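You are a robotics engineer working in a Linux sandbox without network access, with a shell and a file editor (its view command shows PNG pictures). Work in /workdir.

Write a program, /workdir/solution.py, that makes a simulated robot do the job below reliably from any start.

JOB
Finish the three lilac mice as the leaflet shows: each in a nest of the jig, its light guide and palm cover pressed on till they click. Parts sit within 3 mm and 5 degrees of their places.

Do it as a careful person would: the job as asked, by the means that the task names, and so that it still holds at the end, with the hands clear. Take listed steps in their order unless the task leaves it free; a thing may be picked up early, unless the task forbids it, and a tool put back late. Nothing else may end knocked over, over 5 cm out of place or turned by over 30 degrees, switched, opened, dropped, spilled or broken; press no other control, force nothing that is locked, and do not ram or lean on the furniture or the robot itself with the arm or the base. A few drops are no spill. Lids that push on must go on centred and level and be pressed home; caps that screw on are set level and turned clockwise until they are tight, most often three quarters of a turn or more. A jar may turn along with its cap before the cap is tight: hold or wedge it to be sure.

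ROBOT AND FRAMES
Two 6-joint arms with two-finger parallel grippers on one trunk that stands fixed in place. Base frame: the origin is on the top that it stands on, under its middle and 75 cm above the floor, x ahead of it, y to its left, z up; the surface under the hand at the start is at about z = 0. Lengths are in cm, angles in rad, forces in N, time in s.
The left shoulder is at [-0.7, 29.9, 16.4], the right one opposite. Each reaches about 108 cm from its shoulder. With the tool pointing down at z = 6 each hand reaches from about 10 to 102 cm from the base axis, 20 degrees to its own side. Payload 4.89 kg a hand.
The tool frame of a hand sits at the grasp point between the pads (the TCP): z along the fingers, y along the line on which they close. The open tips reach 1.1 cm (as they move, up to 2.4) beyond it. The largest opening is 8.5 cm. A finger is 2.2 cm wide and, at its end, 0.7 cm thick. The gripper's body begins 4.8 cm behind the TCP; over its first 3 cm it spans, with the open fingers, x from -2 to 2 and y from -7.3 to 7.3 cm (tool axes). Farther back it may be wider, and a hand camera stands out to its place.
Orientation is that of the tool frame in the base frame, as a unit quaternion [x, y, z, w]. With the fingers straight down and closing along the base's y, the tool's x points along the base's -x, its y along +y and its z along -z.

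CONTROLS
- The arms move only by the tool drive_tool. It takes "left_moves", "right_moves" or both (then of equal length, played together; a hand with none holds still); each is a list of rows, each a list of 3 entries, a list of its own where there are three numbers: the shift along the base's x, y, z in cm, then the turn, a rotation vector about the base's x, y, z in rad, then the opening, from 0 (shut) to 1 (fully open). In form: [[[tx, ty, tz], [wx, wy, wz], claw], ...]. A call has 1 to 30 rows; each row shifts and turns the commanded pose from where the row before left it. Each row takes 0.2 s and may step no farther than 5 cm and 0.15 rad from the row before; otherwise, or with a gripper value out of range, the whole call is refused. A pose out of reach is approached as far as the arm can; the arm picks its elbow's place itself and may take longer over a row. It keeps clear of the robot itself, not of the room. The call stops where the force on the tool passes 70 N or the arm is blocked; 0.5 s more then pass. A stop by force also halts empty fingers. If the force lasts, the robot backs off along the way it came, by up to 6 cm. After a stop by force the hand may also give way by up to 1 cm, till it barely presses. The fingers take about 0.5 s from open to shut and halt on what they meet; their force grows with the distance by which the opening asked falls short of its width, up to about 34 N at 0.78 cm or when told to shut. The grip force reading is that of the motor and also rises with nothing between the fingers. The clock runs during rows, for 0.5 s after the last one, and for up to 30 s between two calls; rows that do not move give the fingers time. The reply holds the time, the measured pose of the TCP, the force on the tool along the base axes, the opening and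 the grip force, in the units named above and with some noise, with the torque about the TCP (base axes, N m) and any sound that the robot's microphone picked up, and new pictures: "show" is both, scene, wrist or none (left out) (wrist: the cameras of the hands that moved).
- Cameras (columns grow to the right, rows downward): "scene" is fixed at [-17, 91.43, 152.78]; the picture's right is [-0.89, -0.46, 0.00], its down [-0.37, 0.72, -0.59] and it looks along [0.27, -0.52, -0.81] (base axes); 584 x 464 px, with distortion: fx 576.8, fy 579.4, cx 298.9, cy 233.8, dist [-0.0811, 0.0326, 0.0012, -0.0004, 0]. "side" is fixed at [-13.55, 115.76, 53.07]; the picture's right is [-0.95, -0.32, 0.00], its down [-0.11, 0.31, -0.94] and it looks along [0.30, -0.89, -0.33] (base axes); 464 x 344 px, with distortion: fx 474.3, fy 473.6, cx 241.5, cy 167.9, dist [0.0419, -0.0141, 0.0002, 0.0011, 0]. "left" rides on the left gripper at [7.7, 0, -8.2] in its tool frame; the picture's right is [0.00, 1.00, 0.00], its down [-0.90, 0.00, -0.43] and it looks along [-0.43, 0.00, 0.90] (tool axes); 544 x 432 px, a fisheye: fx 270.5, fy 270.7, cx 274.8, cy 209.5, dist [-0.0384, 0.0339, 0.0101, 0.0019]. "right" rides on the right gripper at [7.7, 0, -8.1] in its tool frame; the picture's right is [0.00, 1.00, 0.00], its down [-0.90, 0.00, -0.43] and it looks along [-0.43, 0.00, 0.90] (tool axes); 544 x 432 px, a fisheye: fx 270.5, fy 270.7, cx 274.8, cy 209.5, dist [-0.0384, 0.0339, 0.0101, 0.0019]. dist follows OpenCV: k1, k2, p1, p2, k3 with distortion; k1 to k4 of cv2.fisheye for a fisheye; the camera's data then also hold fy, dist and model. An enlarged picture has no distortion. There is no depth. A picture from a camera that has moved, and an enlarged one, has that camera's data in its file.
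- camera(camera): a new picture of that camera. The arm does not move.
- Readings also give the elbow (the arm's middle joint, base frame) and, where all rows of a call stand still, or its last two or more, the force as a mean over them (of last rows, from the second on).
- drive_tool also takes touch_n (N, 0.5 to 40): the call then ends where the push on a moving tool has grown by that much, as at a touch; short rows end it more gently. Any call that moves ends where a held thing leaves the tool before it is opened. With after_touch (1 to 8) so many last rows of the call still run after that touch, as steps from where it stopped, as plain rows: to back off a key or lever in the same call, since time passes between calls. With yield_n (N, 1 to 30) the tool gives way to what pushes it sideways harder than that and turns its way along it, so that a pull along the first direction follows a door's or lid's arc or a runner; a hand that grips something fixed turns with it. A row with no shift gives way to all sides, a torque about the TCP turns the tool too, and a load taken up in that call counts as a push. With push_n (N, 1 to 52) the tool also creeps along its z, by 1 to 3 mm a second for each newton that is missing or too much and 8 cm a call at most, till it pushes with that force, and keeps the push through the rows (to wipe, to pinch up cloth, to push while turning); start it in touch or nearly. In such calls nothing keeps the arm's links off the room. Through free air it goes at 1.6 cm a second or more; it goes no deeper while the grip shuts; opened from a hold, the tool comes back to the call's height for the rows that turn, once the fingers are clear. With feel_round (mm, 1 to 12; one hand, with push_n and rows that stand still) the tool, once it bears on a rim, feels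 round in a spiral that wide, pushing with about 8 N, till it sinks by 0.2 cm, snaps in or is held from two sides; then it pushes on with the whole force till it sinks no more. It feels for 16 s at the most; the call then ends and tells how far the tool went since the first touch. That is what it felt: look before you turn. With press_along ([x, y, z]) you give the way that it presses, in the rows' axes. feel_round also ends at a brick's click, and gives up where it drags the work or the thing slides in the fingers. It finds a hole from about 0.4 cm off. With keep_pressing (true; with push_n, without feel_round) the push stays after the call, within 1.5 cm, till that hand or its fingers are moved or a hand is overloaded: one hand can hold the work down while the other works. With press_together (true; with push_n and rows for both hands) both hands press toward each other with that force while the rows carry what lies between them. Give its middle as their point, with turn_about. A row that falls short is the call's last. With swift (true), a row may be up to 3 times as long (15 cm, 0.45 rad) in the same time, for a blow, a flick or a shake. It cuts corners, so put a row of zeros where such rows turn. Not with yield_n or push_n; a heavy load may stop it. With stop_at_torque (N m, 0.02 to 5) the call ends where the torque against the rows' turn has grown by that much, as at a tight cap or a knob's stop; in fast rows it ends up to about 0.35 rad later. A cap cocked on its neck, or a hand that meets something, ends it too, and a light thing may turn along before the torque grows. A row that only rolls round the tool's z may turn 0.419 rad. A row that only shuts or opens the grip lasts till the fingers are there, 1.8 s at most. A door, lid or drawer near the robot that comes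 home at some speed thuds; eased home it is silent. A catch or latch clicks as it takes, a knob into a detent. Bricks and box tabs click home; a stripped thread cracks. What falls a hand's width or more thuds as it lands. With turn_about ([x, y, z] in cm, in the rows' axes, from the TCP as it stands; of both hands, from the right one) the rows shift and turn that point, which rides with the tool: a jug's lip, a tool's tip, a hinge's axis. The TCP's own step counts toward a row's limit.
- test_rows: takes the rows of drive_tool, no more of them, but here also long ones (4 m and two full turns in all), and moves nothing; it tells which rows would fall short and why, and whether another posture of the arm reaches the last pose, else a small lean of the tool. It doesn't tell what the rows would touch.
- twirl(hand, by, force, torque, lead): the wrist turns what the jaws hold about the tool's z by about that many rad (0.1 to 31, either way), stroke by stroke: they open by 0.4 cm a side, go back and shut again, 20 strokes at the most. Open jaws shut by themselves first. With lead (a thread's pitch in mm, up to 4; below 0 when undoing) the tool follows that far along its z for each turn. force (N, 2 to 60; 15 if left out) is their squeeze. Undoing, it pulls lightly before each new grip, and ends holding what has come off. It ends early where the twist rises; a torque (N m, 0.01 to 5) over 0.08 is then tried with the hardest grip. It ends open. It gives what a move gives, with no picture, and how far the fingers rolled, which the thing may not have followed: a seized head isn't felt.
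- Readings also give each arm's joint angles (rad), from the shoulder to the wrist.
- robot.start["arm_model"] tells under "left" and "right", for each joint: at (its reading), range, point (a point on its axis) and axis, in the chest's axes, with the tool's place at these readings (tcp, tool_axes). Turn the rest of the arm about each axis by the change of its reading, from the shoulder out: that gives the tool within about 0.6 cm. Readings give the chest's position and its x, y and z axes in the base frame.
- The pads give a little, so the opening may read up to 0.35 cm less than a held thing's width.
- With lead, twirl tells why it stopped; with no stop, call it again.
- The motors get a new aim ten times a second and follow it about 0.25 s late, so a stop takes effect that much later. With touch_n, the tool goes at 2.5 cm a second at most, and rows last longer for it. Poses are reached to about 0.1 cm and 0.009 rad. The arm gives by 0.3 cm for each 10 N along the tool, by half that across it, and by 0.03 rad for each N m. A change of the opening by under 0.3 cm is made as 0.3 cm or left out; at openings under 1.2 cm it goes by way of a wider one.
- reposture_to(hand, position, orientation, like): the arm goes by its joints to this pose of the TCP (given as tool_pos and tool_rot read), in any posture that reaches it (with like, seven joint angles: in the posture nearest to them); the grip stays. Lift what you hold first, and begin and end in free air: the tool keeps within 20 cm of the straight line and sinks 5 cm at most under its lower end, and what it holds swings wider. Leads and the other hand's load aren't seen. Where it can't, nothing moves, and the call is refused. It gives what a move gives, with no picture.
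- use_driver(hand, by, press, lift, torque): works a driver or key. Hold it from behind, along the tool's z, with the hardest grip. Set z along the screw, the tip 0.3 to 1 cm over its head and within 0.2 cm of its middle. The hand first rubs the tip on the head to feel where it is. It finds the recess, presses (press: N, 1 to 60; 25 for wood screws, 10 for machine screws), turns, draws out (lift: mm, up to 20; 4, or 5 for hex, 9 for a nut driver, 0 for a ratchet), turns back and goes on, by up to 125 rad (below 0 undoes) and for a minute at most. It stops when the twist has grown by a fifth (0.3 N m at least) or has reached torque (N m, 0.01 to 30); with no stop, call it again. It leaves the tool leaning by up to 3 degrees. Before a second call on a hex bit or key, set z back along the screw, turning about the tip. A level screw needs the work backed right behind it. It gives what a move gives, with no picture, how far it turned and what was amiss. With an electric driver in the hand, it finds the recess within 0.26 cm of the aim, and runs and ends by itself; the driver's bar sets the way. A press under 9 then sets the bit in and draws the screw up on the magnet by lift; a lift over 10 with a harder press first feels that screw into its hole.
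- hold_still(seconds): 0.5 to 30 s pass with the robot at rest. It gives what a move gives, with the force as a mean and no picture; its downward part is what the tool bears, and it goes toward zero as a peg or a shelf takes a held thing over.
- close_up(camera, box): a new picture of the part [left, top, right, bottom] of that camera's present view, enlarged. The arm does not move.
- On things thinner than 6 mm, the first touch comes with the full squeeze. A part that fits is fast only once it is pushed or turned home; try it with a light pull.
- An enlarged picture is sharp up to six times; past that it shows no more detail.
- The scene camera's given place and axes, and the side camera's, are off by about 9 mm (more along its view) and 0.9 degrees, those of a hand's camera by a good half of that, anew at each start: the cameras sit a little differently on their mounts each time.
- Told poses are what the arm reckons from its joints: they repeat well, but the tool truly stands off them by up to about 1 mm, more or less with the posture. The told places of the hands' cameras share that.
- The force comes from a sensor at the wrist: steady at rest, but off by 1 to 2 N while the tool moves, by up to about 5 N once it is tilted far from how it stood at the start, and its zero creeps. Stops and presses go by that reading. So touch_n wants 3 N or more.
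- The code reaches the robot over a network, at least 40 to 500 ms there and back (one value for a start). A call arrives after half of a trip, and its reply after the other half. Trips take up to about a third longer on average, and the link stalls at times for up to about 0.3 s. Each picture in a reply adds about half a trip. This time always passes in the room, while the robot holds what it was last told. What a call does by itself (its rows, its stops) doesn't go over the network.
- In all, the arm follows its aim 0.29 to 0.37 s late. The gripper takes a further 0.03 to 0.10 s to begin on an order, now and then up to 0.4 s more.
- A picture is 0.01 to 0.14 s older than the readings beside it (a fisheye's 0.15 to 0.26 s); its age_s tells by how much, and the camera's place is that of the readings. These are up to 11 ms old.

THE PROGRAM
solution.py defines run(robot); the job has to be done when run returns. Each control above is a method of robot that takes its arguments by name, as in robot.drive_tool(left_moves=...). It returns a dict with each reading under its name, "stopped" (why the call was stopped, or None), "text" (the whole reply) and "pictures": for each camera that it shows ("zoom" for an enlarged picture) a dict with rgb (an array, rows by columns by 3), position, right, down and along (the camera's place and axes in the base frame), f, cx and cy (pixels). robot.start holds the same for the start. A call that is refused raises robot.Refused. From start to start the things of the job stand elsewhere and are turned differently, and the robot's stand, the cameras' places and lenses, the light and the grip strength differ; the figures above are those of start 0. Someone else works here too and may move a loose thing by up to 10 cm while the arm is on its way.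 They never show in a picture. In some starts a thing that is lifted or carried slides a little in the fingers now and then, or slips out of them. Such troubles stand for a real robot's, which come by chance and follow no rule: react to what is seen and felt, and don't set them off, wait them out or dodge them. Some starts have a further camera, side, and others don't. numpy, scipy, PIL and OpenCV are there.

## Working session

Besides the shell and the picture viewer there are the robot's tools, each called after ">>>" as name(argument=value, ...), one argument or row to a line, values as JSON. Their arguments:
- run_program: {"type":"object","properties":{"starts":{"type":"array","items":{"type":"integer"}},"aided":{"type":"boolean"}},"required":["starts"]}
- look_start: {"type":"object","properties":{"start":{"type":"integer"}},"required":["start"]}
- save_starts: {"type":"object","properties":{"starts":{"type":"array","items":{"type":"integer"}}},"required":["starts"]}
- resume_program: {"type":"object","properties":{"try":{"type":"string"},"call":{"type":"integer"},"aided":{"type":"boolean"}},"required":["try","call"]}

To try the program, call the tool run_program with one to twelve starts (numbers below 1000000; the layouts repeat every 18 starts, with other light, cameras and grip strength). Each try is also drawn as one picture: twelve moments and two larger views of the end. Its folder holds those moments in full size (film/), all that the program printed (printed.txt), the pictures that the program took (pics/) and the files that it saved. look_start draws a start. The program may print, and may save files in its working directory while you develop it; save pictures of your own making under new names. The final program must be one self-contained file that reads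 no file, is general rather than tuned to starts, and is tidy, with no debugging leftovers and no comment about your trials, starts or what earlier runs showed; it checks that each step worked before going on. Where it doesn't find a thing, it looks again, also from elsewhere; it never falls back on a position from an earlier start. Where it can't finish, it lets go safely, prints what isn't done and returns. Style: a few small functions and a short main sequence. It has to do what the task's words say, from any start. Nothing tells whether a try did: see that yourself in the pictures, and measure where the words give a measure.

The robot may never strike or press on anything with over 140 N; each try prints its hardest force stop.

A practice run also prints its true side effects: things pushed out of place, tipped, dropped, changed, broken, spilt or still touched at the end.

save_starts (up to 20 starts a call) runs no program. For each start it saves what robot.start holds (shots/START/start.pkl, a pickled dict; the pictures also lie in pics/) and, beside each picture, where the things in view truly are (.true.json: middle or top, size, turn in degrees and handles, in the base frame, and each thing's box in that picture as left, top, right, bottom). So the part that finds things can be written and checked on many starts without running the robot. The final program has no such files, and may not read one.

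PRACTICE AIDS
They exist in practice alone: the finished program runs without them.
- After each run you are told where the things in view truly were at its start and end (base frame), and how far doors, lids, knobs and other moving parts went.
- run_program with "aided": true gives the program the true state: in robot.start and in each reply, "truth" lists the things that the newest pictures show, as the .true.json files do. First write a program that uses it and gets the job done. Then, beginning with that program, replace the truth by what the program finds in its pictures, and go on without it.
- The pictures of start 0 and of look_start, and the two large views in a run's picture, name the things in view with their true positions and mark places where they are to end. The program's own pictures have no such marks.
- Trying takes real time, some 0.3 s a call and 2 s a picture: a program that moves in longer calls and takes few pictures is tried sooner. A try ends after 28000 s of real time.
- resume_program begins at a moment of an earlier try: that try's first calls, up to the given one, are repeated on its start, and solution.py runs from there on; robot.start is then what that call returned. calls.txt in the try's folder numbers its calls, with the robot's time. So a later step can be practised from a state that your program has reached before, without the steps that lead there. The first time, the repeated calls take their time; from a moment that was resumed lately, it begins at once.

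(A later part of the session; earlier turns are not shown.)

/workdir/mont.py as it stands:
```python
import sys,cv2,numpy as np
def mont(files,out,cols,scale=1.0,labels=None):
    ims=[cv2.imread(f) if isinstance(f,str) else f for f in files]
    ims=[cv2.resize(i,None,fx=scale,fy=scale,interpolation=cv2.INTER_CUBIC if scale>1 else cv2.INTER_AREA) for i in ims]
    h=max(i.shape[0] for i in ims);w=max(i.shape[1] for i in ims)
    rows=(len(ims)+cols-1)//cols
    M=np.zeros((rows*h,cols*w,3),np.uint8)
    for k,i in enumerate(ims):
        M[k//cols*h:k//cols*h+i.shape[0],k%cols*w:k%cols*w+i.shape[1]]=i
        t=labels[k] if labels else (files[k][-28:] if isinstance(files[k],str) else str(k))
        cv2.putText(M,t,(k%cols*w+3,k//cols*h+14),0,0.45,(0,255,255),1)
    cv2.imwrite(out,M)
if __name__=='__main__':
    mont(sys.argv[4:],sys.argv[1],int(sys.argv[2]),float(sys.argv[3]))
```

View /workdir/v/a.png

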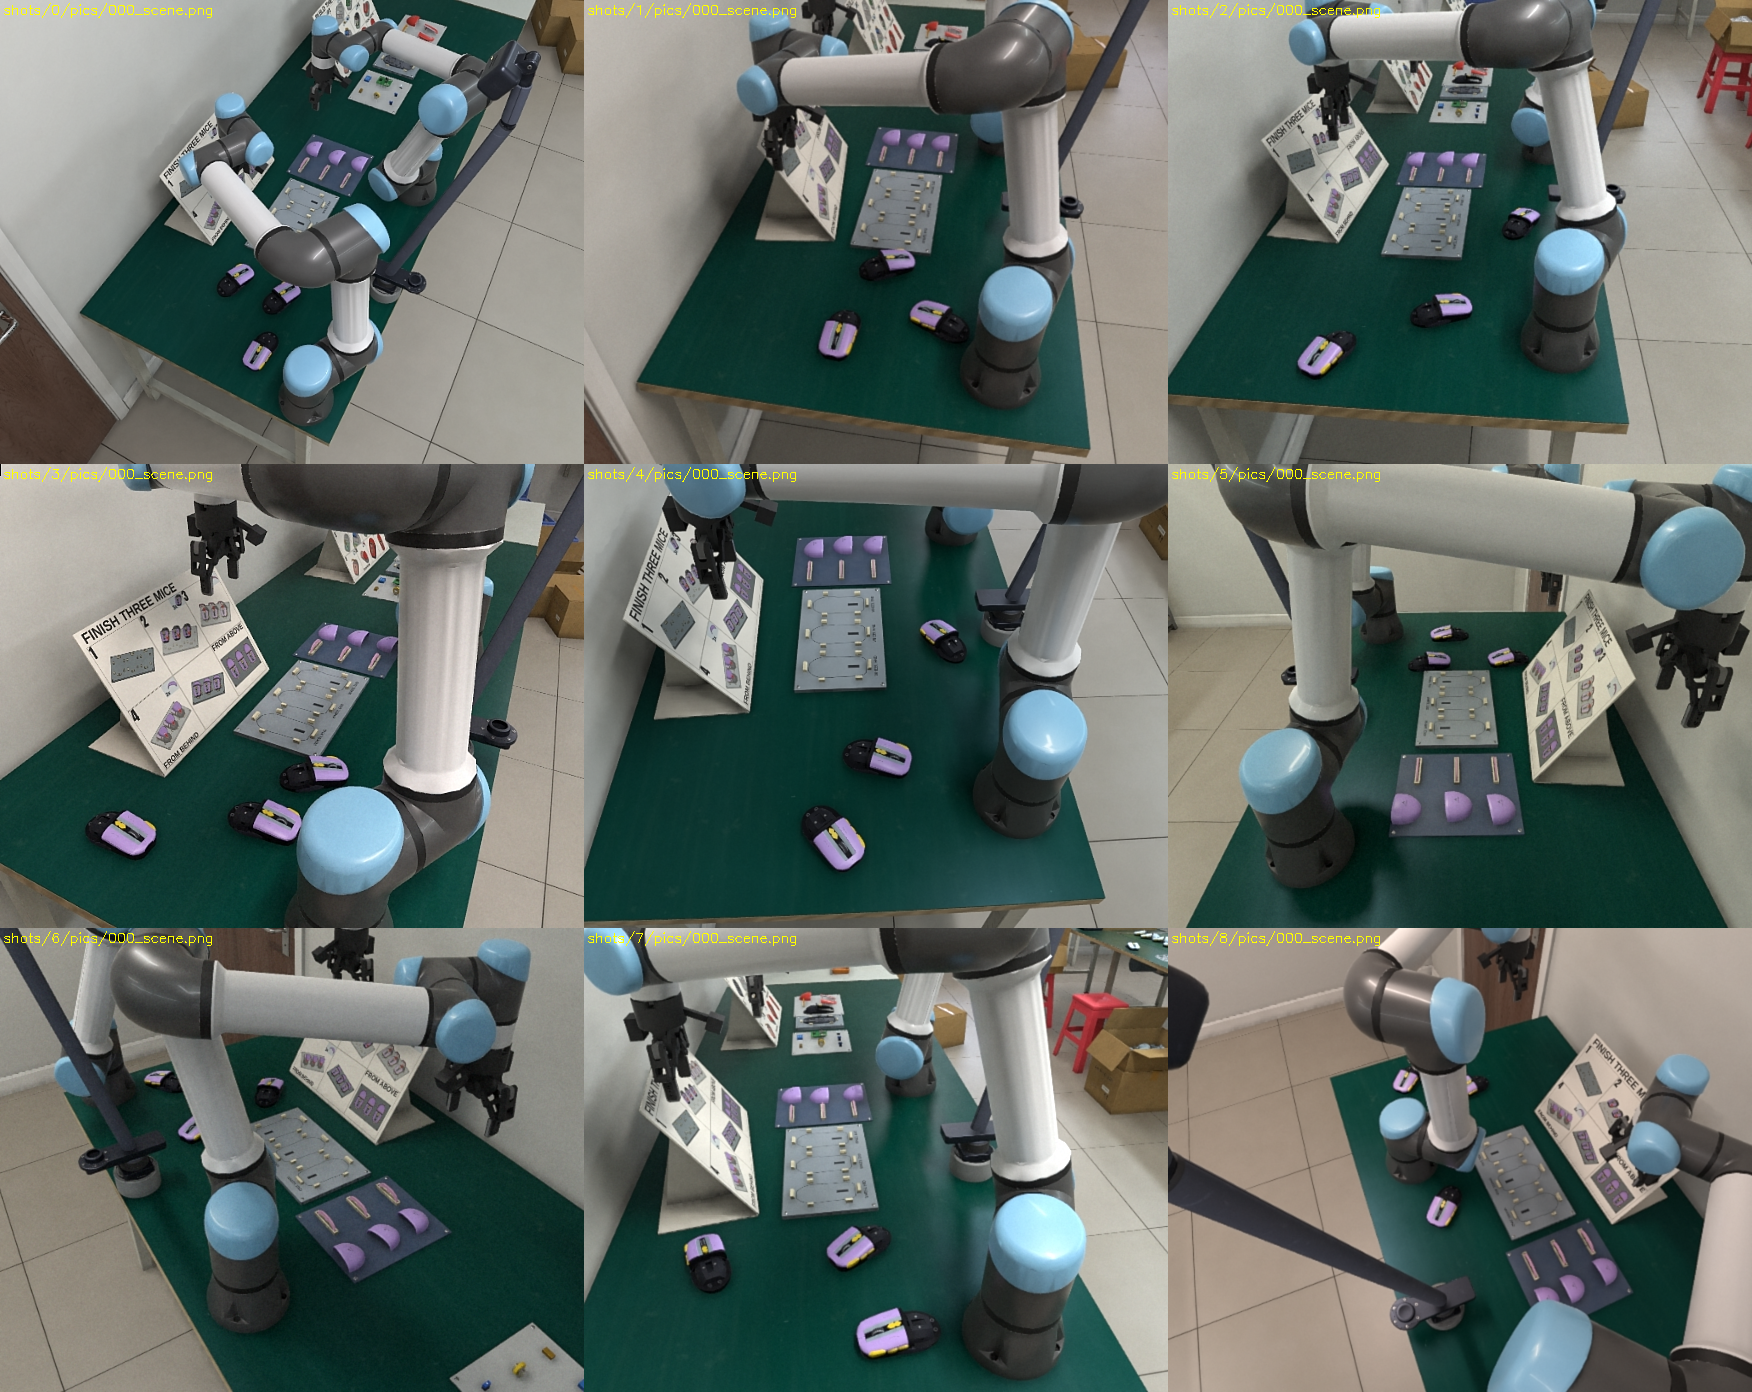

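View /workdir/v/b.png

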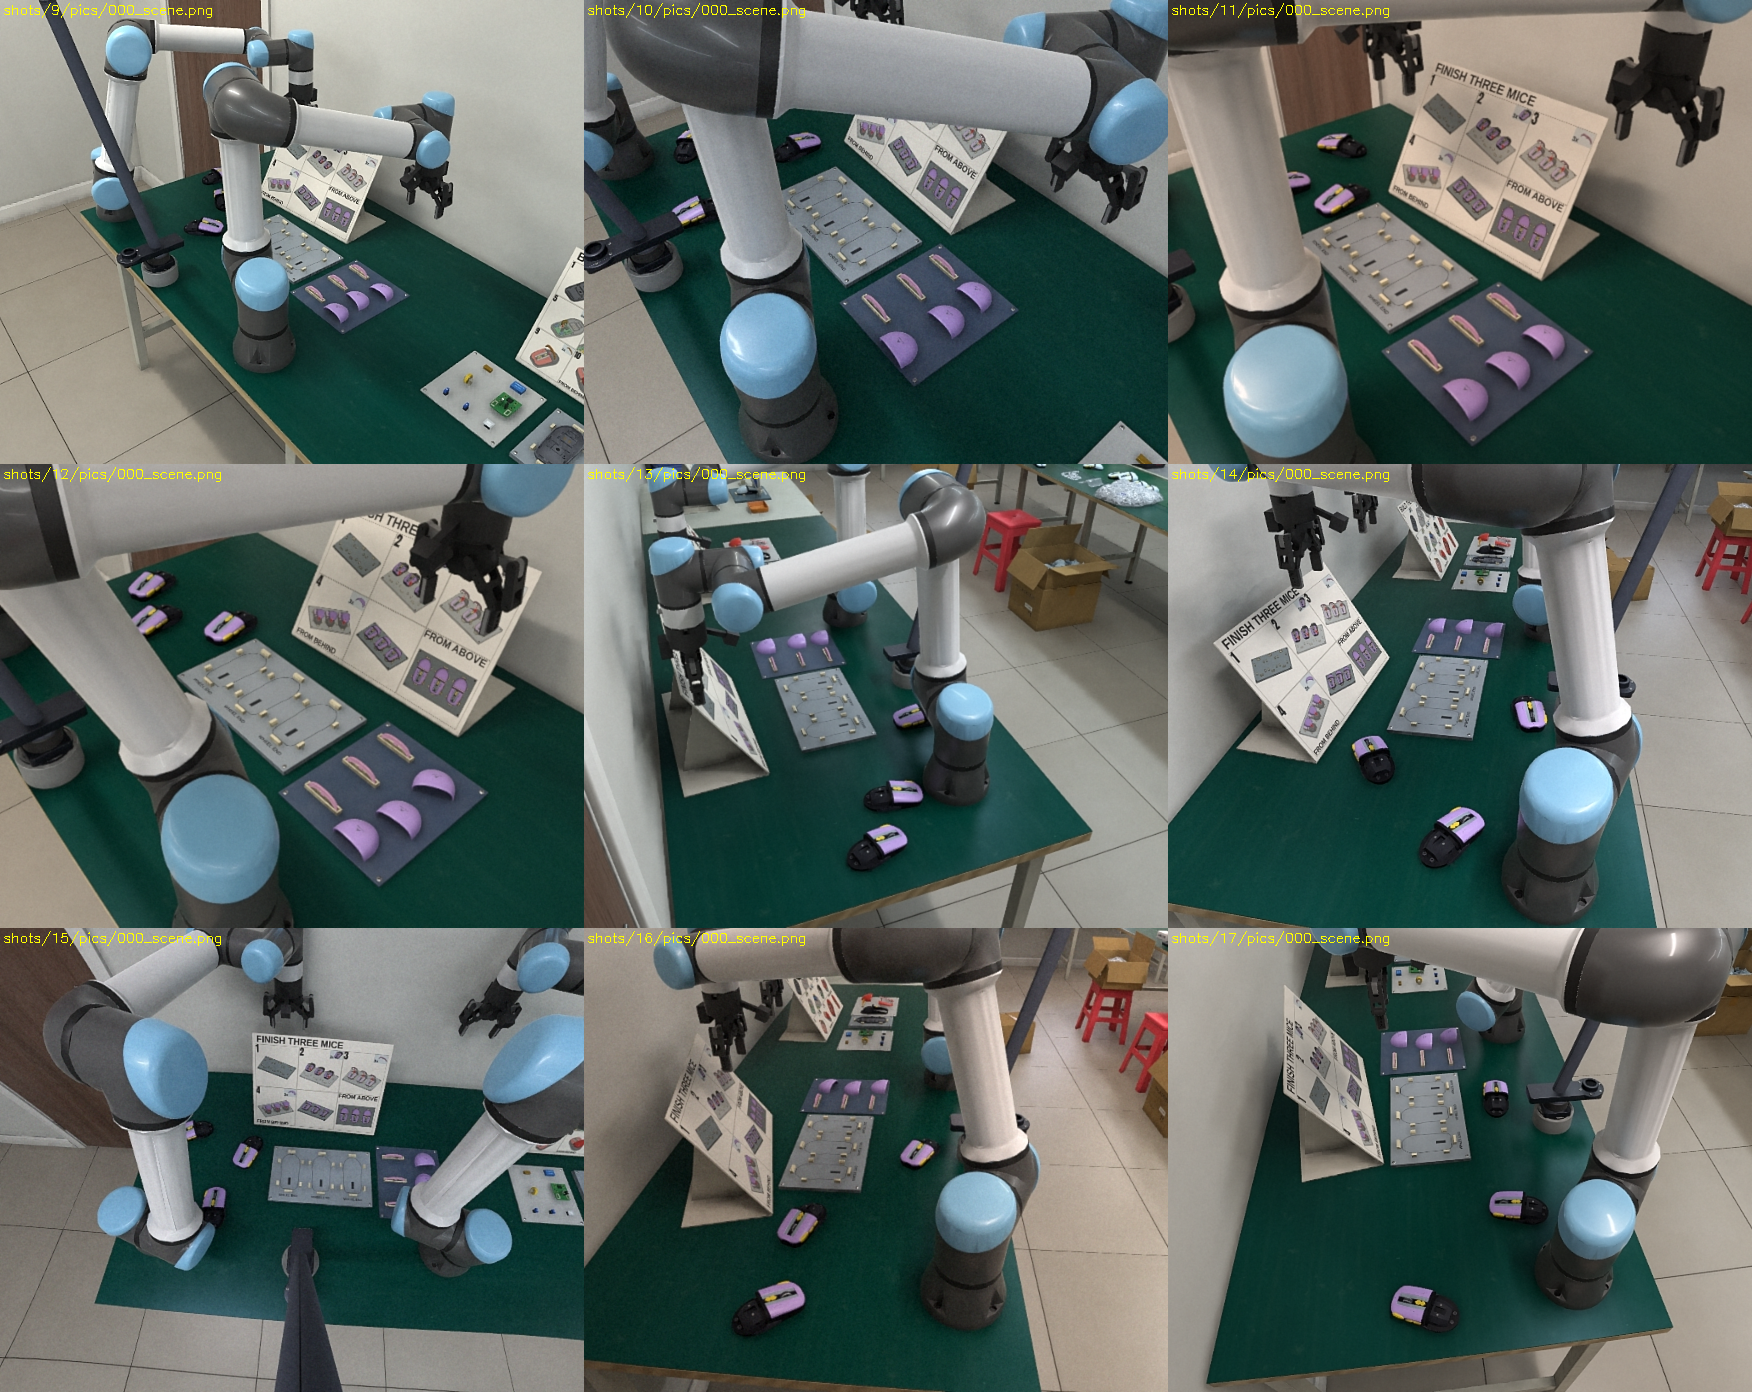

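```bash
cd /workdir; cat > solution.py <<'E'
import numpy as np, os
def run(robot):
    print(os.getcwd(), os.listdir('.'), os.path.exists('/workdir/mont.py'))
    r=robot.close_up(camera='scene', box=[245,98,400,212])
    print(r['text']); print({k:v for k,v in r['pictures']['zoom'].items() if k!='rgb'}, r['pictures']['zoom']['rgb'].shape)
    robot.close_up(camera='scene', box=[250,110,330,165])
    robot.close_up(camera='scene', box=[315,110,395,170])
    robot.close_up(camera='scene', box=[250,150,330,205])
    robot.close_up(camera='scene', box=[310,155,390,210])
    robot.close_up(camera='scene', box=[262,210,378,286])
E
```

```text
(no output)
```

>>> run_program(
  starts=[15],
  aided=true,
)

```text
start 15: the program ran to its end; ended at 1 s after 6 calls; force stops 0; side effects: none; picture: runs/002_start15/film.png
truly, at the start (base frame, cm): bare lilac mouse middle [34.0, 19.1, 1.9], turned -112.0 degrees; bare lilac mouse middle [13.7, 26.8, 1.9], turned 94.0 degrees; bare lilac mouse middle [40.3, 39.0, 1.9], turned -158.0 degrees; lilac palm cover middle [19.2, -39.2, 1.6], turned -94.0 degrees; pink light guide middle [27.0, -28.8, 1.6], turned -90.0 degrees; lilac palm cover middle [27.4, -38.8, 1.6], turned -96.0 degrees; pink light guide middle [35.2, -28.8, 1.6], turned -90.0 degrees; lilac palm cover middle [35.1, -39.3, 1.6], turned -84.0 degrees; leaflet middle [54.0, -2.2, 13.3], turned -92.0 degrees; yellow speed button middle [33.1, 19.5, 3.4], slid to -0.0 (shut 0.0, open 0.1); yellow thumb button middle [31.6, 16.8, 2.2], slid to -0.0 (shut 0.0, open 0.1); right mouse button middle [32.2, 21.8, 2.7], turned to -0.0 degrees (shut 0.0, open 1.0); left mouse button middle [30.8, 18.5, 2.7], turned to -0.0 degrees (shut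 0.0, open 1.0); scroll wheel middle [30.8, 20.5, 2.4], turned to -0.0 degrees (shut 0.0, open 360.0)
truly, at the end (base frame, cm): bare lilac mouse middle [34.0, 19.1, 1.9], turned -112.0 degrees; bare lilac mouse middle [13.7, 26.8, 1.9], turned 94.0 degrees; bare lilac mouse middle [40.3, 39.0, 1.9], turned -158.0 degrees; lilac palm cover middle [19.2, -39.2, 1.6], turned -94.0 degrees; pink light guide middle [27.0, -28.8, 1.6], turned -90.0 degrees; lilac palm cover middle [27.4, -38.8, 1.6], turned -96.0 degrees; pink light guide middle [35.2, -28.8, 1.6], turned -90.0 degrees; lilac palm cover middle [35.1, -39.3, 1.6], turned -84.0 degrees; leaflet middle [54.0, -2.2, 13.3], turned -92.0 degrees; yellow speed button middle [33.1, 19.5, 3.4], slid to -0.0 (shut 0.0, open 0.1); yellow thumb button middle [31.6, 16.8, 2.2], slid to -0.0 (shut 0.0, open 0.1); right mouse button middle [32.2, 21.8, 2.7], turned to -0.0 degrees (shut 0.0, open 1.0); left mouse button middle [30.8, 18.5, 2.7], turned to -0.0 degrees (shut 0.0, open 1.0); scroll wheel middle [30.8, 20.5, 2.4], turned to -0.0 degrees (shut 0.0, open 360.0)
truly, parts that move: yellow speed button slides from 0 (shut) to 1 (open) mm: -0 at the start, -0 to -0 on the way, -0 at the end; yellow thumb button slides from 0 (shut) to 1 (open) mm: -0 at the start, -0 to -0 on the way, -0 at the end; right mouse button turns from 0 (shut) to 1 (open) degrees: -0 at the start, -0 to -0 on the way, -0 at the end; left mouse button turns from 0 (shut) to 1 (open) degrees: -0 at the start, -0 to -0 on the way, -0 at the end; scroll wheel turns from 0 (shut) to 360 (open) degrees: -0 at the start, -0 to -0 on the way, -0 at the end
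/workdir/runs/002_start15 ['.link', 'solution.py', 'printed.txt', 'pics'] True
3.67 times; it has an f, cx and cy of its own
{'position': array([-9.22,  0.41, 83.18]), 'right': array([ 0.0597, -0.9982,  0.    ]), 'down': array([-0.8953, -0.0536, -0.4422]), 'along': array([ 0.4415,  0.0264, -0.8969]), 'f': 1033.9, 'cx': 201.9, 'cy': 526.6, 'age_s': 0.11} (462, 584, 3)
```

```bash
cd /workdir; ls runs/002_start15/ runs/002_start15/pics; cat runs/002_start15/calls.txt; python3 mont.py v/a.png 3 1 runs/002_start15/pics/*zoom*.png
```

```text
runs/002_start15/:
calls.txt
film
film.png
pics
printed.txt
solution.py

runs/002_start15/pics:
000_left.json
000_left.png
000_right.json
000_right.png
000_scene.json
000_scene.png
000_side.json
000_side.png
001_zoom.json
001_zoom.png
002_zoom.json
002_zoom.png
003_zoom.json
003_zoom.png
004_zoom.json
004_zoom.png
005_zoom.json
005_zoom.png
006_zoom.json
006_zoom.png
1 0.1 s close_up
2 0.4 s close_up
3 0.6 s close_up
4 0.9 s close_up
5 1.1 s close_up
6 1.3 s close_up
```

View /workdir/v/a.png

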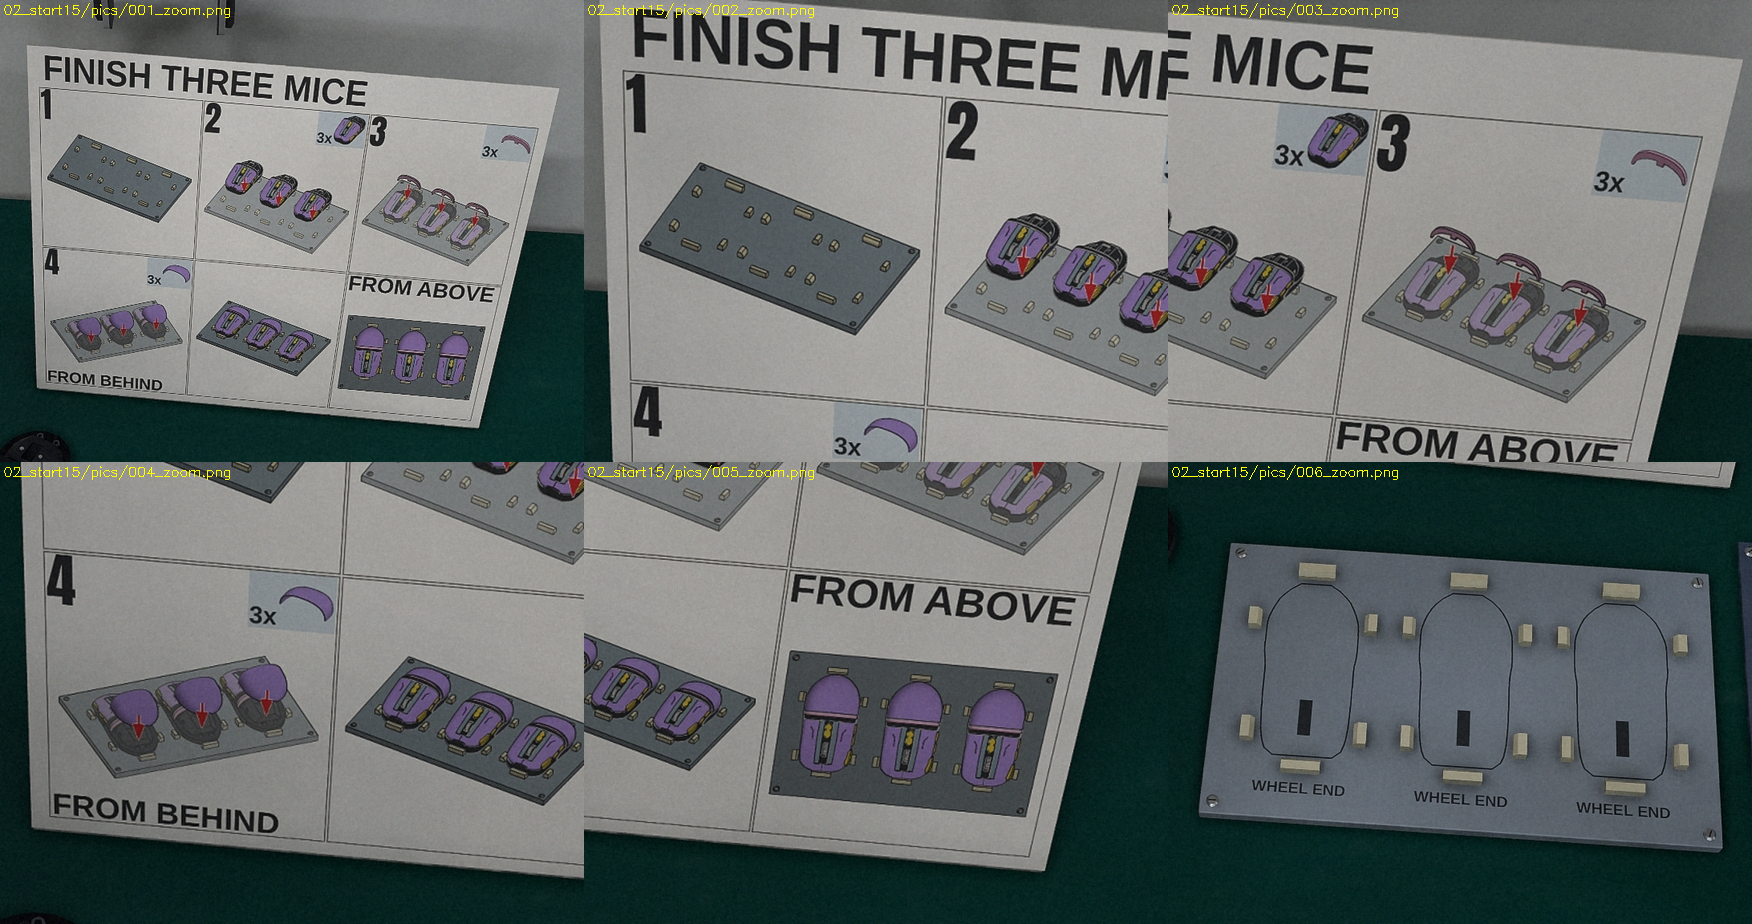

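```bash
cd /workdir; cat > dev.py <<'E'
import numpy as np, cv2, pickle, json
from scipy.spatial.transform import Rotation as Rot
DOWN=np.array([[-1,0,0],[0,1,0],[0,0,-1.]])
def Rz(a): return Rot.from_euler('z',a,degrees=True).as_matrix()
def Ry(a): return Rot.from_euler('y',a,degrees=True).as_matrix()
def Rx(a): return Rot.from_euler('x',a,degrees=True).as_matrix()
class Dev:
    def __init__(s,robot):
        s.r=robot; s.last=dict(robot.start); s.claw={h:robot.start[h+'_width']/8.5 for h in('left','right')}; s.log=[]
        s.truth=robot.start.get('truth')
    def upd(s,r):
        s.last.update(r)
        if r.get('truth'): s.truth=r['truth']
        return r
    def pose(s,h): return np.array(s.last[h+'_tool_pos']),Rot.from_quat(s.last[h+'_tool_rot']).as_matrix()
    def rows(s,h,p,R=None,claw=None,step=4.0,ast=0.14):
        p0,R0=s.pose(h)
        if R is None:R=R0
        if claw is not None: s.claw[h]=claw
        d=np.array(p,float)-p0; w=Rot.from_matrix(R@R0.T).as_rotvec()
        n=int(max(1,np.ceil(np.linalg.norm(d)/step),np.ceil(np.linalg.norm(w)/ast)))
        return [[(d/n).tolist(),(w/n).tolist(),float(min(1,s.claw[h]))]]*n
    def go(s,h,p,R=None,claw=None,step=4.0,**k):
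        rows=s.rows(h,p,R,claw,step)
        for i in range(0,len(rows),30):
            r=s.upd(s.r.drive_tool(**{h+'_moves':rows[i:i+30]},**k))
            if r['stopped']: print('stopped',r['stopped']); break
        return r
    def grip(s,h,claw,**k):
        s.claw[h]=claw
        return s.upd(s.r.drive_tool(**{h+'_moves':[[[0,0,0],[0,0,0],claw]]},**k))
    def cam(s,h):
        r=s.r.camera(camera=h); s.rec(h,r['pictures'][h],r); return r['pictures'][h]
    def zoom(s,h,box):
        r=s.r.close_up(camera=h,box=[int(b) for b in box]); s.rec(h,r['pictures']['zoom'],r); return r['pictures']['zoom']
    def rec(s,h,pic,r):
        if r.get('truth'): s.truth=r['truth']
        s.log.append(dict(h=h,pic=pic,pose=s.pose(h) if h in('left','right') else None,truth=r.get('truth'),width=s.last.get(h+'_width')))
    def dump(s): pickle.dump(s.log,open('log.pkl','wb'))
    def aim(s,h,target,dist,R,**k):
        """camera axis through target"""
        c=np.array([7.7,0,-8.15]); al=np.array([-0.4315,0,0.9022])
        return s.go(h,np.array(target)-R@(c+al*dist),R,**k)
    def zoom_at(s,h,P,span):
        pic=s.cam(h) if False else None
        p,R=s.pose(h)
        c=p+R@np.array([7.7,0,-8.15]); M=np.array([[0,1,0],[-.9022,0,-.4315],[-.4315,0,.9022]])@R.T
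        q=M@(np.array(P)-c); r=np.hypot(q[0],q[1]); th=np.arctan2(r,q[2]); f=s.r.start['pictures'][h]
        u=f['cx']+f['f']*th*q[0]/max(r,1e-9); v=f['cy']+f['f']*th*q[1]/max(r,1e-9)
        w=max(46,f['f']*span/2/np.linalg.norm(q))
        return s.zoom(h,[max(0,u-w),max(0,v-w*.8),min(543,u+w),min(431,v+w*.8)])
E
cat > solution.py <<'E'
import sys; sys.path.insert(0,'/workdir')
from dev import *
def run(robot):
    d=Dev(robot)
    # mouse at (42.2,19.2) yaw -19
    d.go('left',[40,10,30])
    m=np.array([42.2,19.2,2.5])
    for yaw,tilt,dist in[(71,25.5,24),(71,0,22),(71,-20,22),(-19,0,22),(-19,-25,22),(-109,0,22),(-109,-25,22),(-109,25.5,24)]:
        R=Rz(yaw)@Ry(tilt)@DOWN
        d.aim('left',m,dist,R); print(yaw,tilt,d.pose('left')[0], d.last['left_joint angles'])
        d.zoom_at('left',m,15)
    c=np.array([36.7,-42.6,1.6]); g=np.array([37,-33.8,1.6])
    for yaw,tilt,dist in[(0,25.5,20),(0,0,20),(0,-35,20),(-90,0,20),(-90,-35,20),(-90,25.5,20)]:
        R=Rz(yaw)@Ry(tilt)@DOWN
        d.aim('right',(c+g)/2,dist+2,R); print(yaw,tilt,d.pose('right')[0])
        d.zoom_at('right',c,9); d.zoom_at('right',g,9)
    d.dump()
E
```

```text
(no output)
```

>>> run_program(
  starts=[0],
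  aided=true,
)

```text
start 0: the program ran to its end; ended at 45 s after 35 calls; force stops 0; side effects: none; picture: runs/003_start0/film.png
truly, at the start (base frame, cm): bare lilac mouse middle [26.8, 18.0, 1.9], turned -22.0 degrees; bare lilac mouse middle [42.2, 19.2, 1.9], turned -19.0 degrees; bare lilac mouse middle [23.6, 35.3, 1.9], turned 176.0 degrees; pink light guide middle [28.8, -33.8, 1.6], turned -90.0 degrees; lilac palm cover middle [28.0, -43.6, 1.6], turned -89.0 degrees; pink light guide middle [37.0, -33.8, 1.6], turned -90.0 degrees; lilac palm cover middle [36.7, -42.6, 1.6], turned -92.0 degrees; pink light guide middle [45.2, -33.8, 1.6], turned -90.0 degrees; lilac palm cover middle [45.7, -42.6, 1.6], turned -82.0 degrees; left mouse button middle [43.1, 16.1, 2.7], turned to -0.0 degrees (shut 0.0, open 1.0); yellow speed button middle [41.9, 18.3, 3.4], slid to -0.0 (shut 0.0, open 0.1); scroll wheel middle [41.1, 16.0, 2.4], turned to -0.0 degrees (shut 0.0, open 360.0); yellow thumb button middle [44.7, 17.0, 2.2], slid to -0.0 (shut 0.0, open 0.1); leaflet middle [65.3, -10.2, 13.3], turned -90.0 degrees; right mouse button middle [39.6, 17.3, 2.7], turned to -0.0 degrees (shut 0.0, open 1.0); yellow thumb button middle [29.2, 15.7, 2.2], slid to -0.0 (shut 0.0, open 0.1)
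truly, at the end (base frame, cm): bare lilac mouse middle [26.8, 18.0, 1.9], turned -22.0 degrees; bare lilac mouse middle [42.2, 19.2, 1.9], turned -19.0 degrees; bare lilac mouse middle [23.6, 35.3, 1.9], turned 176.0 degrees; pink light guide middle [28.8, -33.8, 1.6], turned -90.0 degrees; lilac palm cover middle [28.0, -43.6, 1.6], turned -89.0 degrees; pink light guide middle [37.0, -33.8, 1.6], turned -90.0 degrees; lilac palm cover middle [36.7, -42.6, 1.6], turned -92.0 degrees; pink light guide middle [45.2, -33.8, 1.6], turned -90.0 degrees; lilac palm cover middle [45.7, -42.6, 1.6], turned -82.0 degrees; yellow speed button middle [41.9, 18.3, 3.4], slid to -0.0 (shut 0.0, open 0.1); right mouse button middle [39.6, 17.3, 2.7], turned to -0.0 degrees (shut 0.0, open 1.0); left mouse button middle [43.1, 16.1, 2.7], turned to -0.0 degrees (shut 0.0, open 1.0); scroll wheel middle [41.1, 16.0, 2.4], turned to -0.0 degrees (shut 0.0, open 360.0); yellow thumb button middle [29.2, 15.7, 2.2], slid to -0.0 (shut 0.0, open 0.1); left mouse button middle [27.5, 14.9, 2.7], turned to -0.0 degrees (shut 0.0, open 1.0); yellow speed button middle [26.4, 17.1, 3.4], slid to -0.0 (shut 0.0, open 0.1)
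truly, parts that move: left mouse button turns from 0 (shut) to 1 (open) degrees: -0 at the start, -0 to -0 on the way, -0 at the end; yellow speed button slides from 0 (shut) to 1 (open) mm: -0 at the start, -0 to -0 on the way, -0 at the end; scroll wheel turns from 0 (shut) to 360 (open) degrees: -0 at the start, -0 to -0 on the way, -0 at the end; yellow thumb button slides from 0 (shut) to 1 (open) mm: -0 at the start, -0 to -0 on the way, -0 at the end; right mouse button turns from 0 (shut) to 1 (open) degrees: -0 at the start, -0 to -0 on the way, -0 at the end; left mouse button turns from 0 (shut) to 1 (open) degrees: -0 at the start, -0 to -0 on the way, -0 at the end; left mouse button turns from 0 (shut) to 1 (open) degrees: -0 at the start, -0 to -0 on the way, -0 at the end
71 25.5 [43.28 22.36 15.81] [-0.091, -0.101, 0.0, 2.18, 1.878, 1.164, 1.105]
71 0 [41.64 17.53 14.25] [0.288, -0.059, 0.0, 2.176, 2.122, 1.573, 1.524]
71 -20 [40.3  13.82 12.82] [0.567, 0.091, 0.0, 2.084, 2.087, 1.911, 1.827]
-19 0 [40.56 19.81 14.14] [0.241, -0.113, 0.0, 2.229, 2.121, 1.574, -0.094]
-19 -25 [36.01 21.35 12.35] [0.178, -0.37, 0.0, 2.663, 2.723, 1.504, -0.14]
-109 0 [42.71 20.86 14.17] [0.201, -0.077, 0.0, 2.194, 2.117, 1.571, -1.703]
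-109 -25 [44.35 25.45 12.32] [-0.161, -0.047, 0.0, 2.231, 1.976, 1.187, -2.098]
-109 25.5 [41.09 16.02 15.79] [0.562, 0.056, 0.0, 2.053, 1.998, 2.0, -1.314]
0 25.5 [ 40.3  -38.15  12.96]
0 0 [ 35.06 -38.2   13.25]
0 -35 [ 31.86 -38.26  11.73]
-90 0 [ 36.84 -36.45  13.26]
-90 -35 [ 36.93 -29.94  10.12]
-90 25.5 [ 36.77 -41.65  12.94]
```

```bash
cd /workdir; F=(runs/003_start0/pics/*zoom.png); python3 mont.py v/a.png 3 1 ${F[@]:0:8}; python3 mont.py v/b.png 4 0.9 ${F[@]:8:12}
```

```text
(no output)
```

View /workdir/v/a.png

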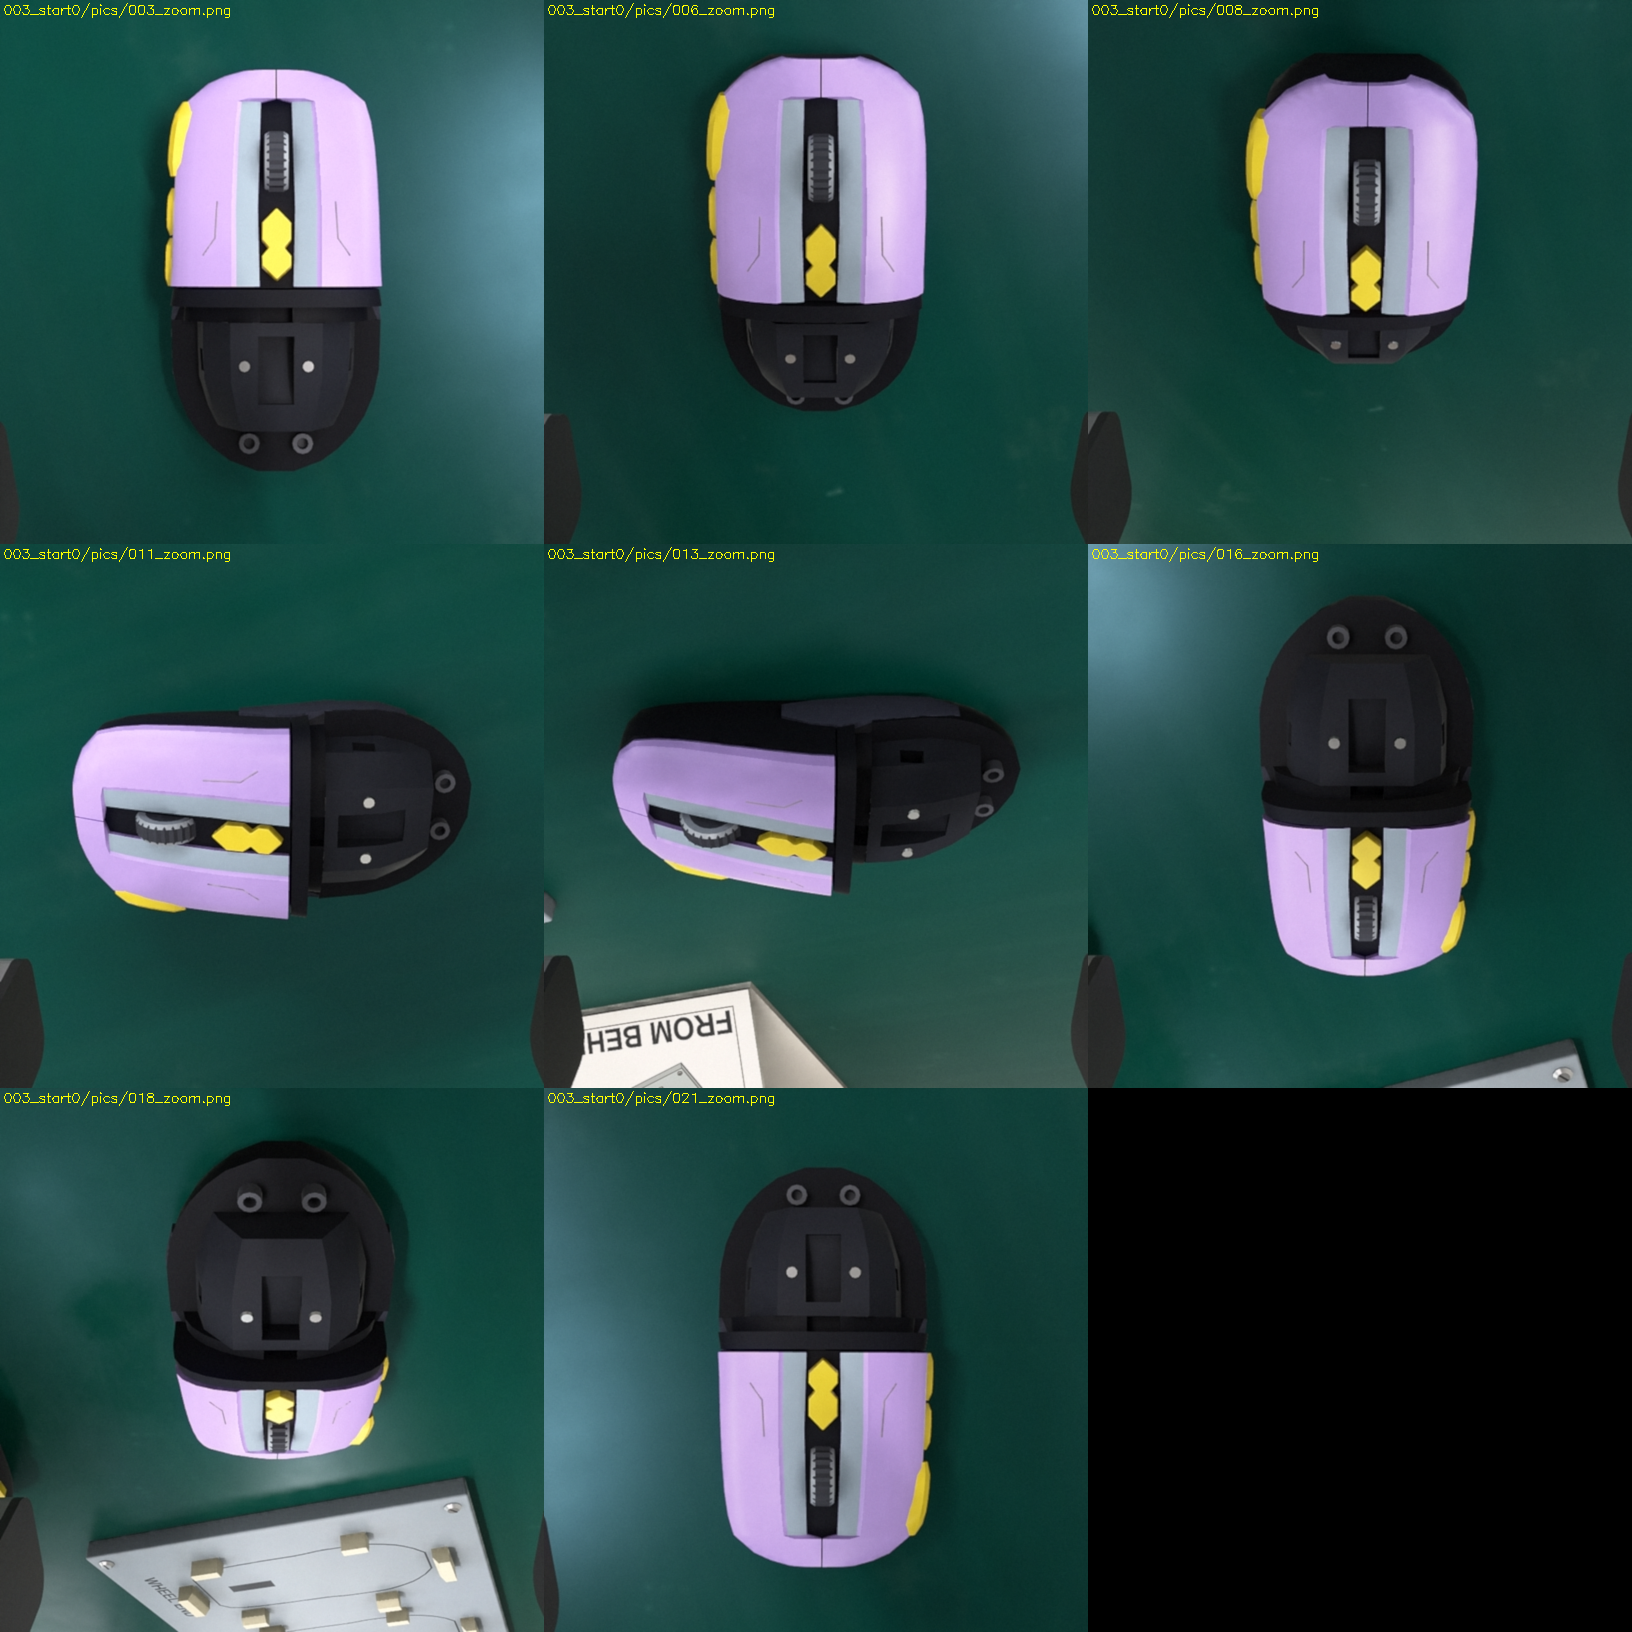

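View /workdir/v/b.png

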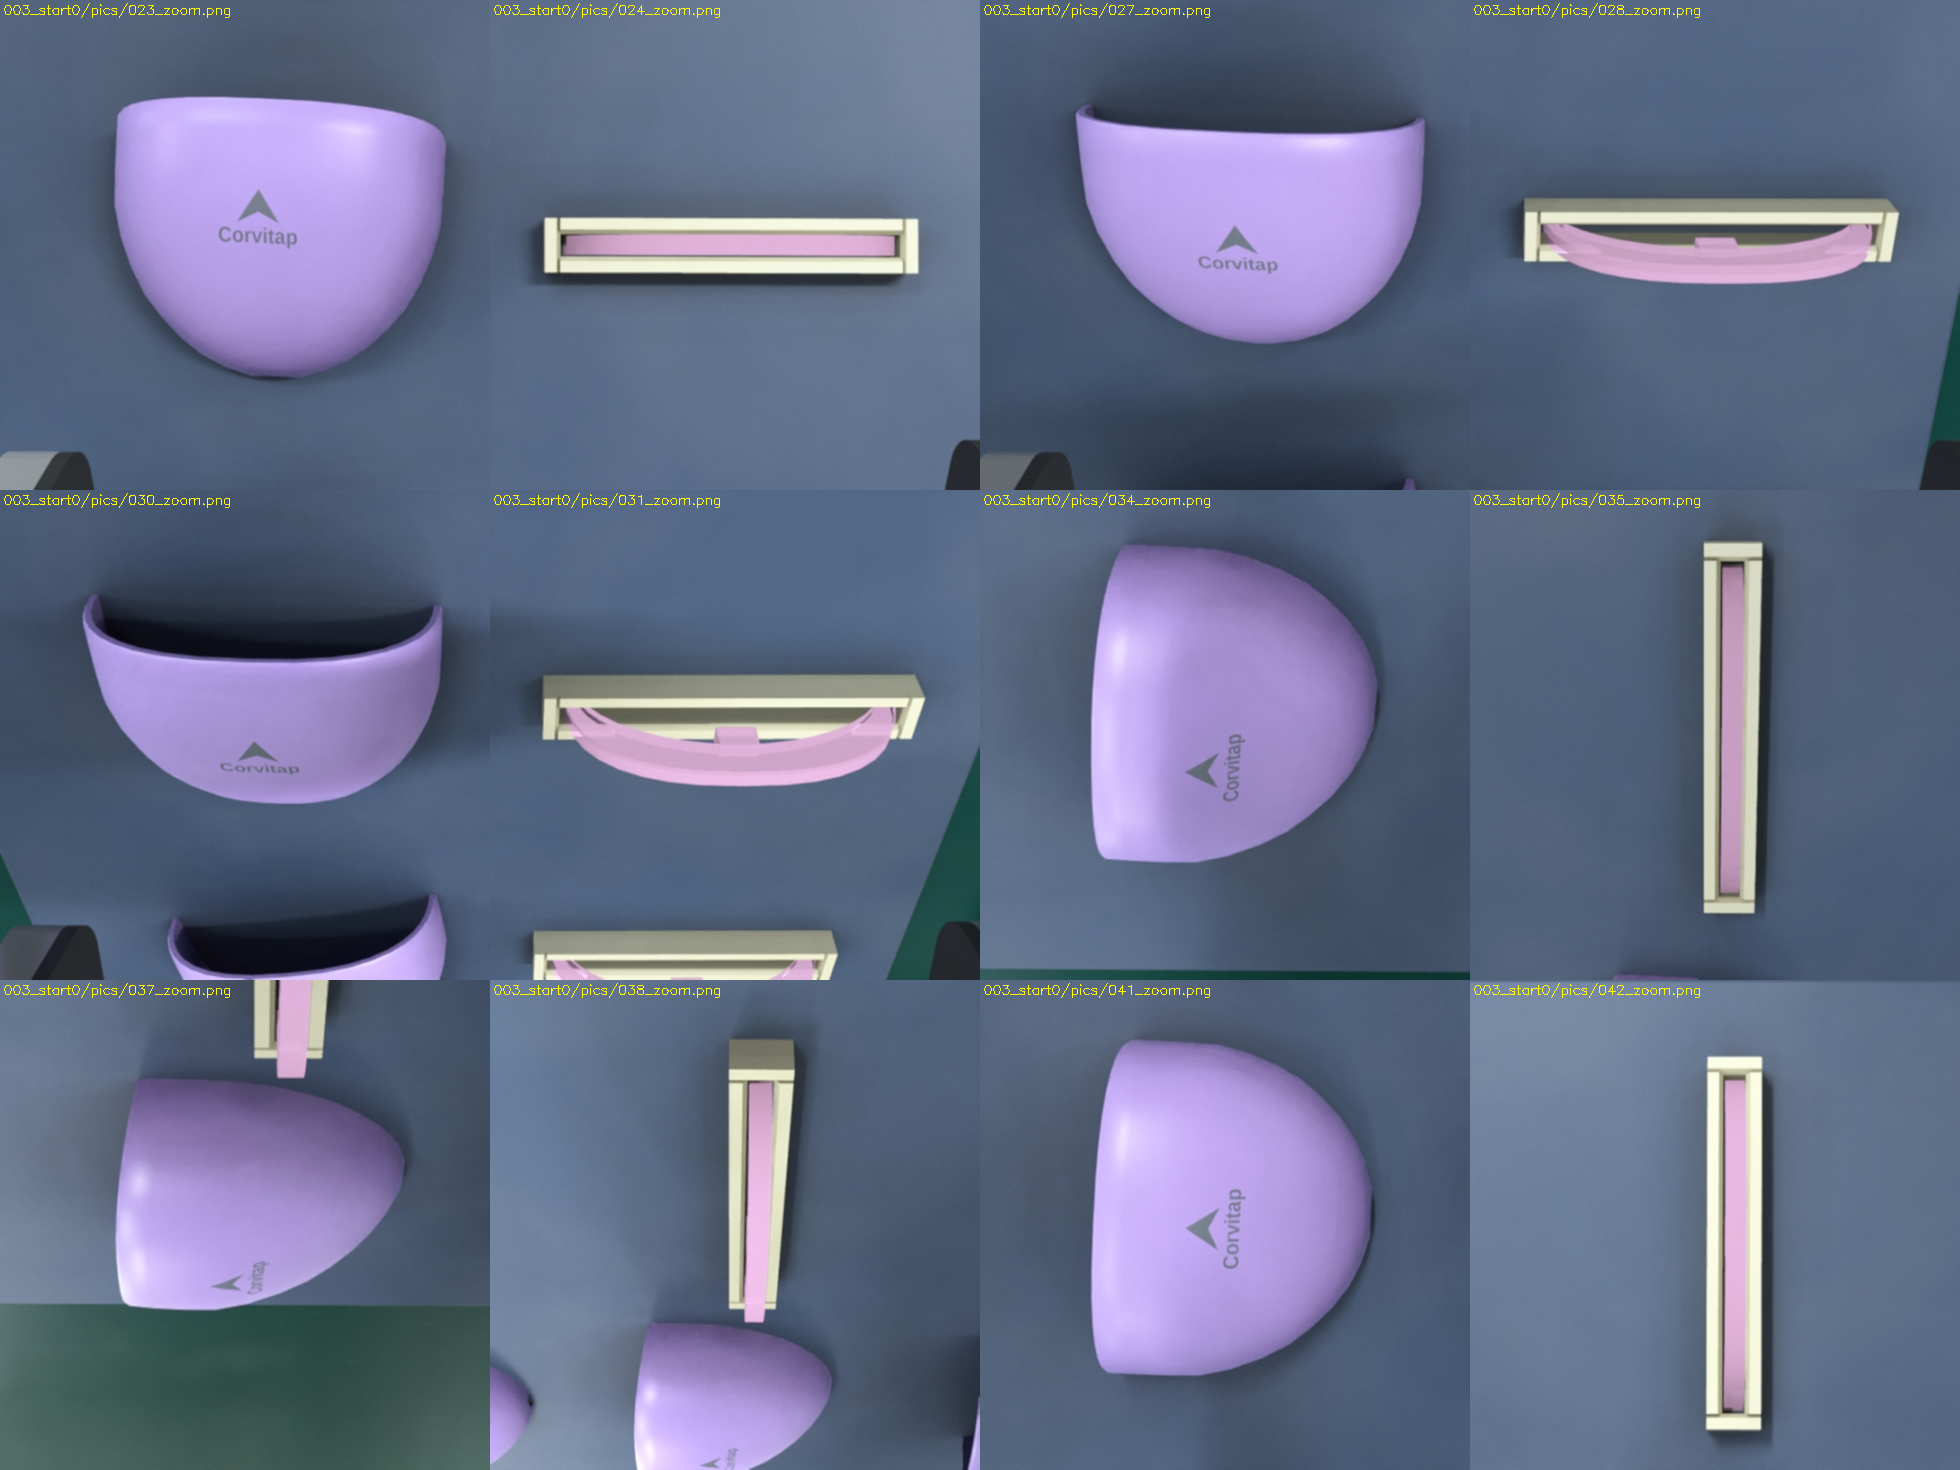

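```bash
cd /workdir; cat runs/003_start0/pics/02[34]_zoom.json; echo; cat > solution.py <<'E'
import sys; sys.path.insert(0,'/workdir')
from dev import *
def run(robot):
    d=Dev(robot)
    J=np.array([37,-7.,1])
    for h in('left','right'):
        if h=='right': d.go('left',[40,30,30],DOWN)
        d.go(h,[38,-7,30])
        for yaw,tilt,dist,off in[(0,25.5,30,0),(0,0,30,0),(0,-25,30,0),(90,0,30,0),(-90,0,30,0),(-90,25.5,30,0),(0,25.5,20,-9),(0,25.5,20,0),(0,25.5,20,9)]:
            R=Rz(yaw)@Ry(tilt)@DOWN
            T=J+[0,off,0]
            d.aim(h,T,dist,R); print(yaw,tilt,d.pose(h)[0], d.last[h+'_joint angles'])
            d.cam(h)
            d.zoom_at(h,T,32 if dist>25 else 17)
    d.dump()
E
```

```text
{"position": [36.93, -38.23, 23.59], "right": [-0.0016, 1.0, 0.0008], "down": [1.0, 0.0016, -0.0019], "along": [-0.0019, 0.0008, -1.0], "f": 1254.4, "cx": 542.6, "cy": 284.4, "age_s": 0.23}{"position": [36.93, -38.24, 23.59], "right": [-0.0014, 1.0, 0.0009], "down": [1.0, 0.0014, -0.0013], "along": [-0.0013, 0.0009, -1.0], "f": 1272.6, "cx": 8.3, "cy": 264.2, "age_s": 0.206}
```

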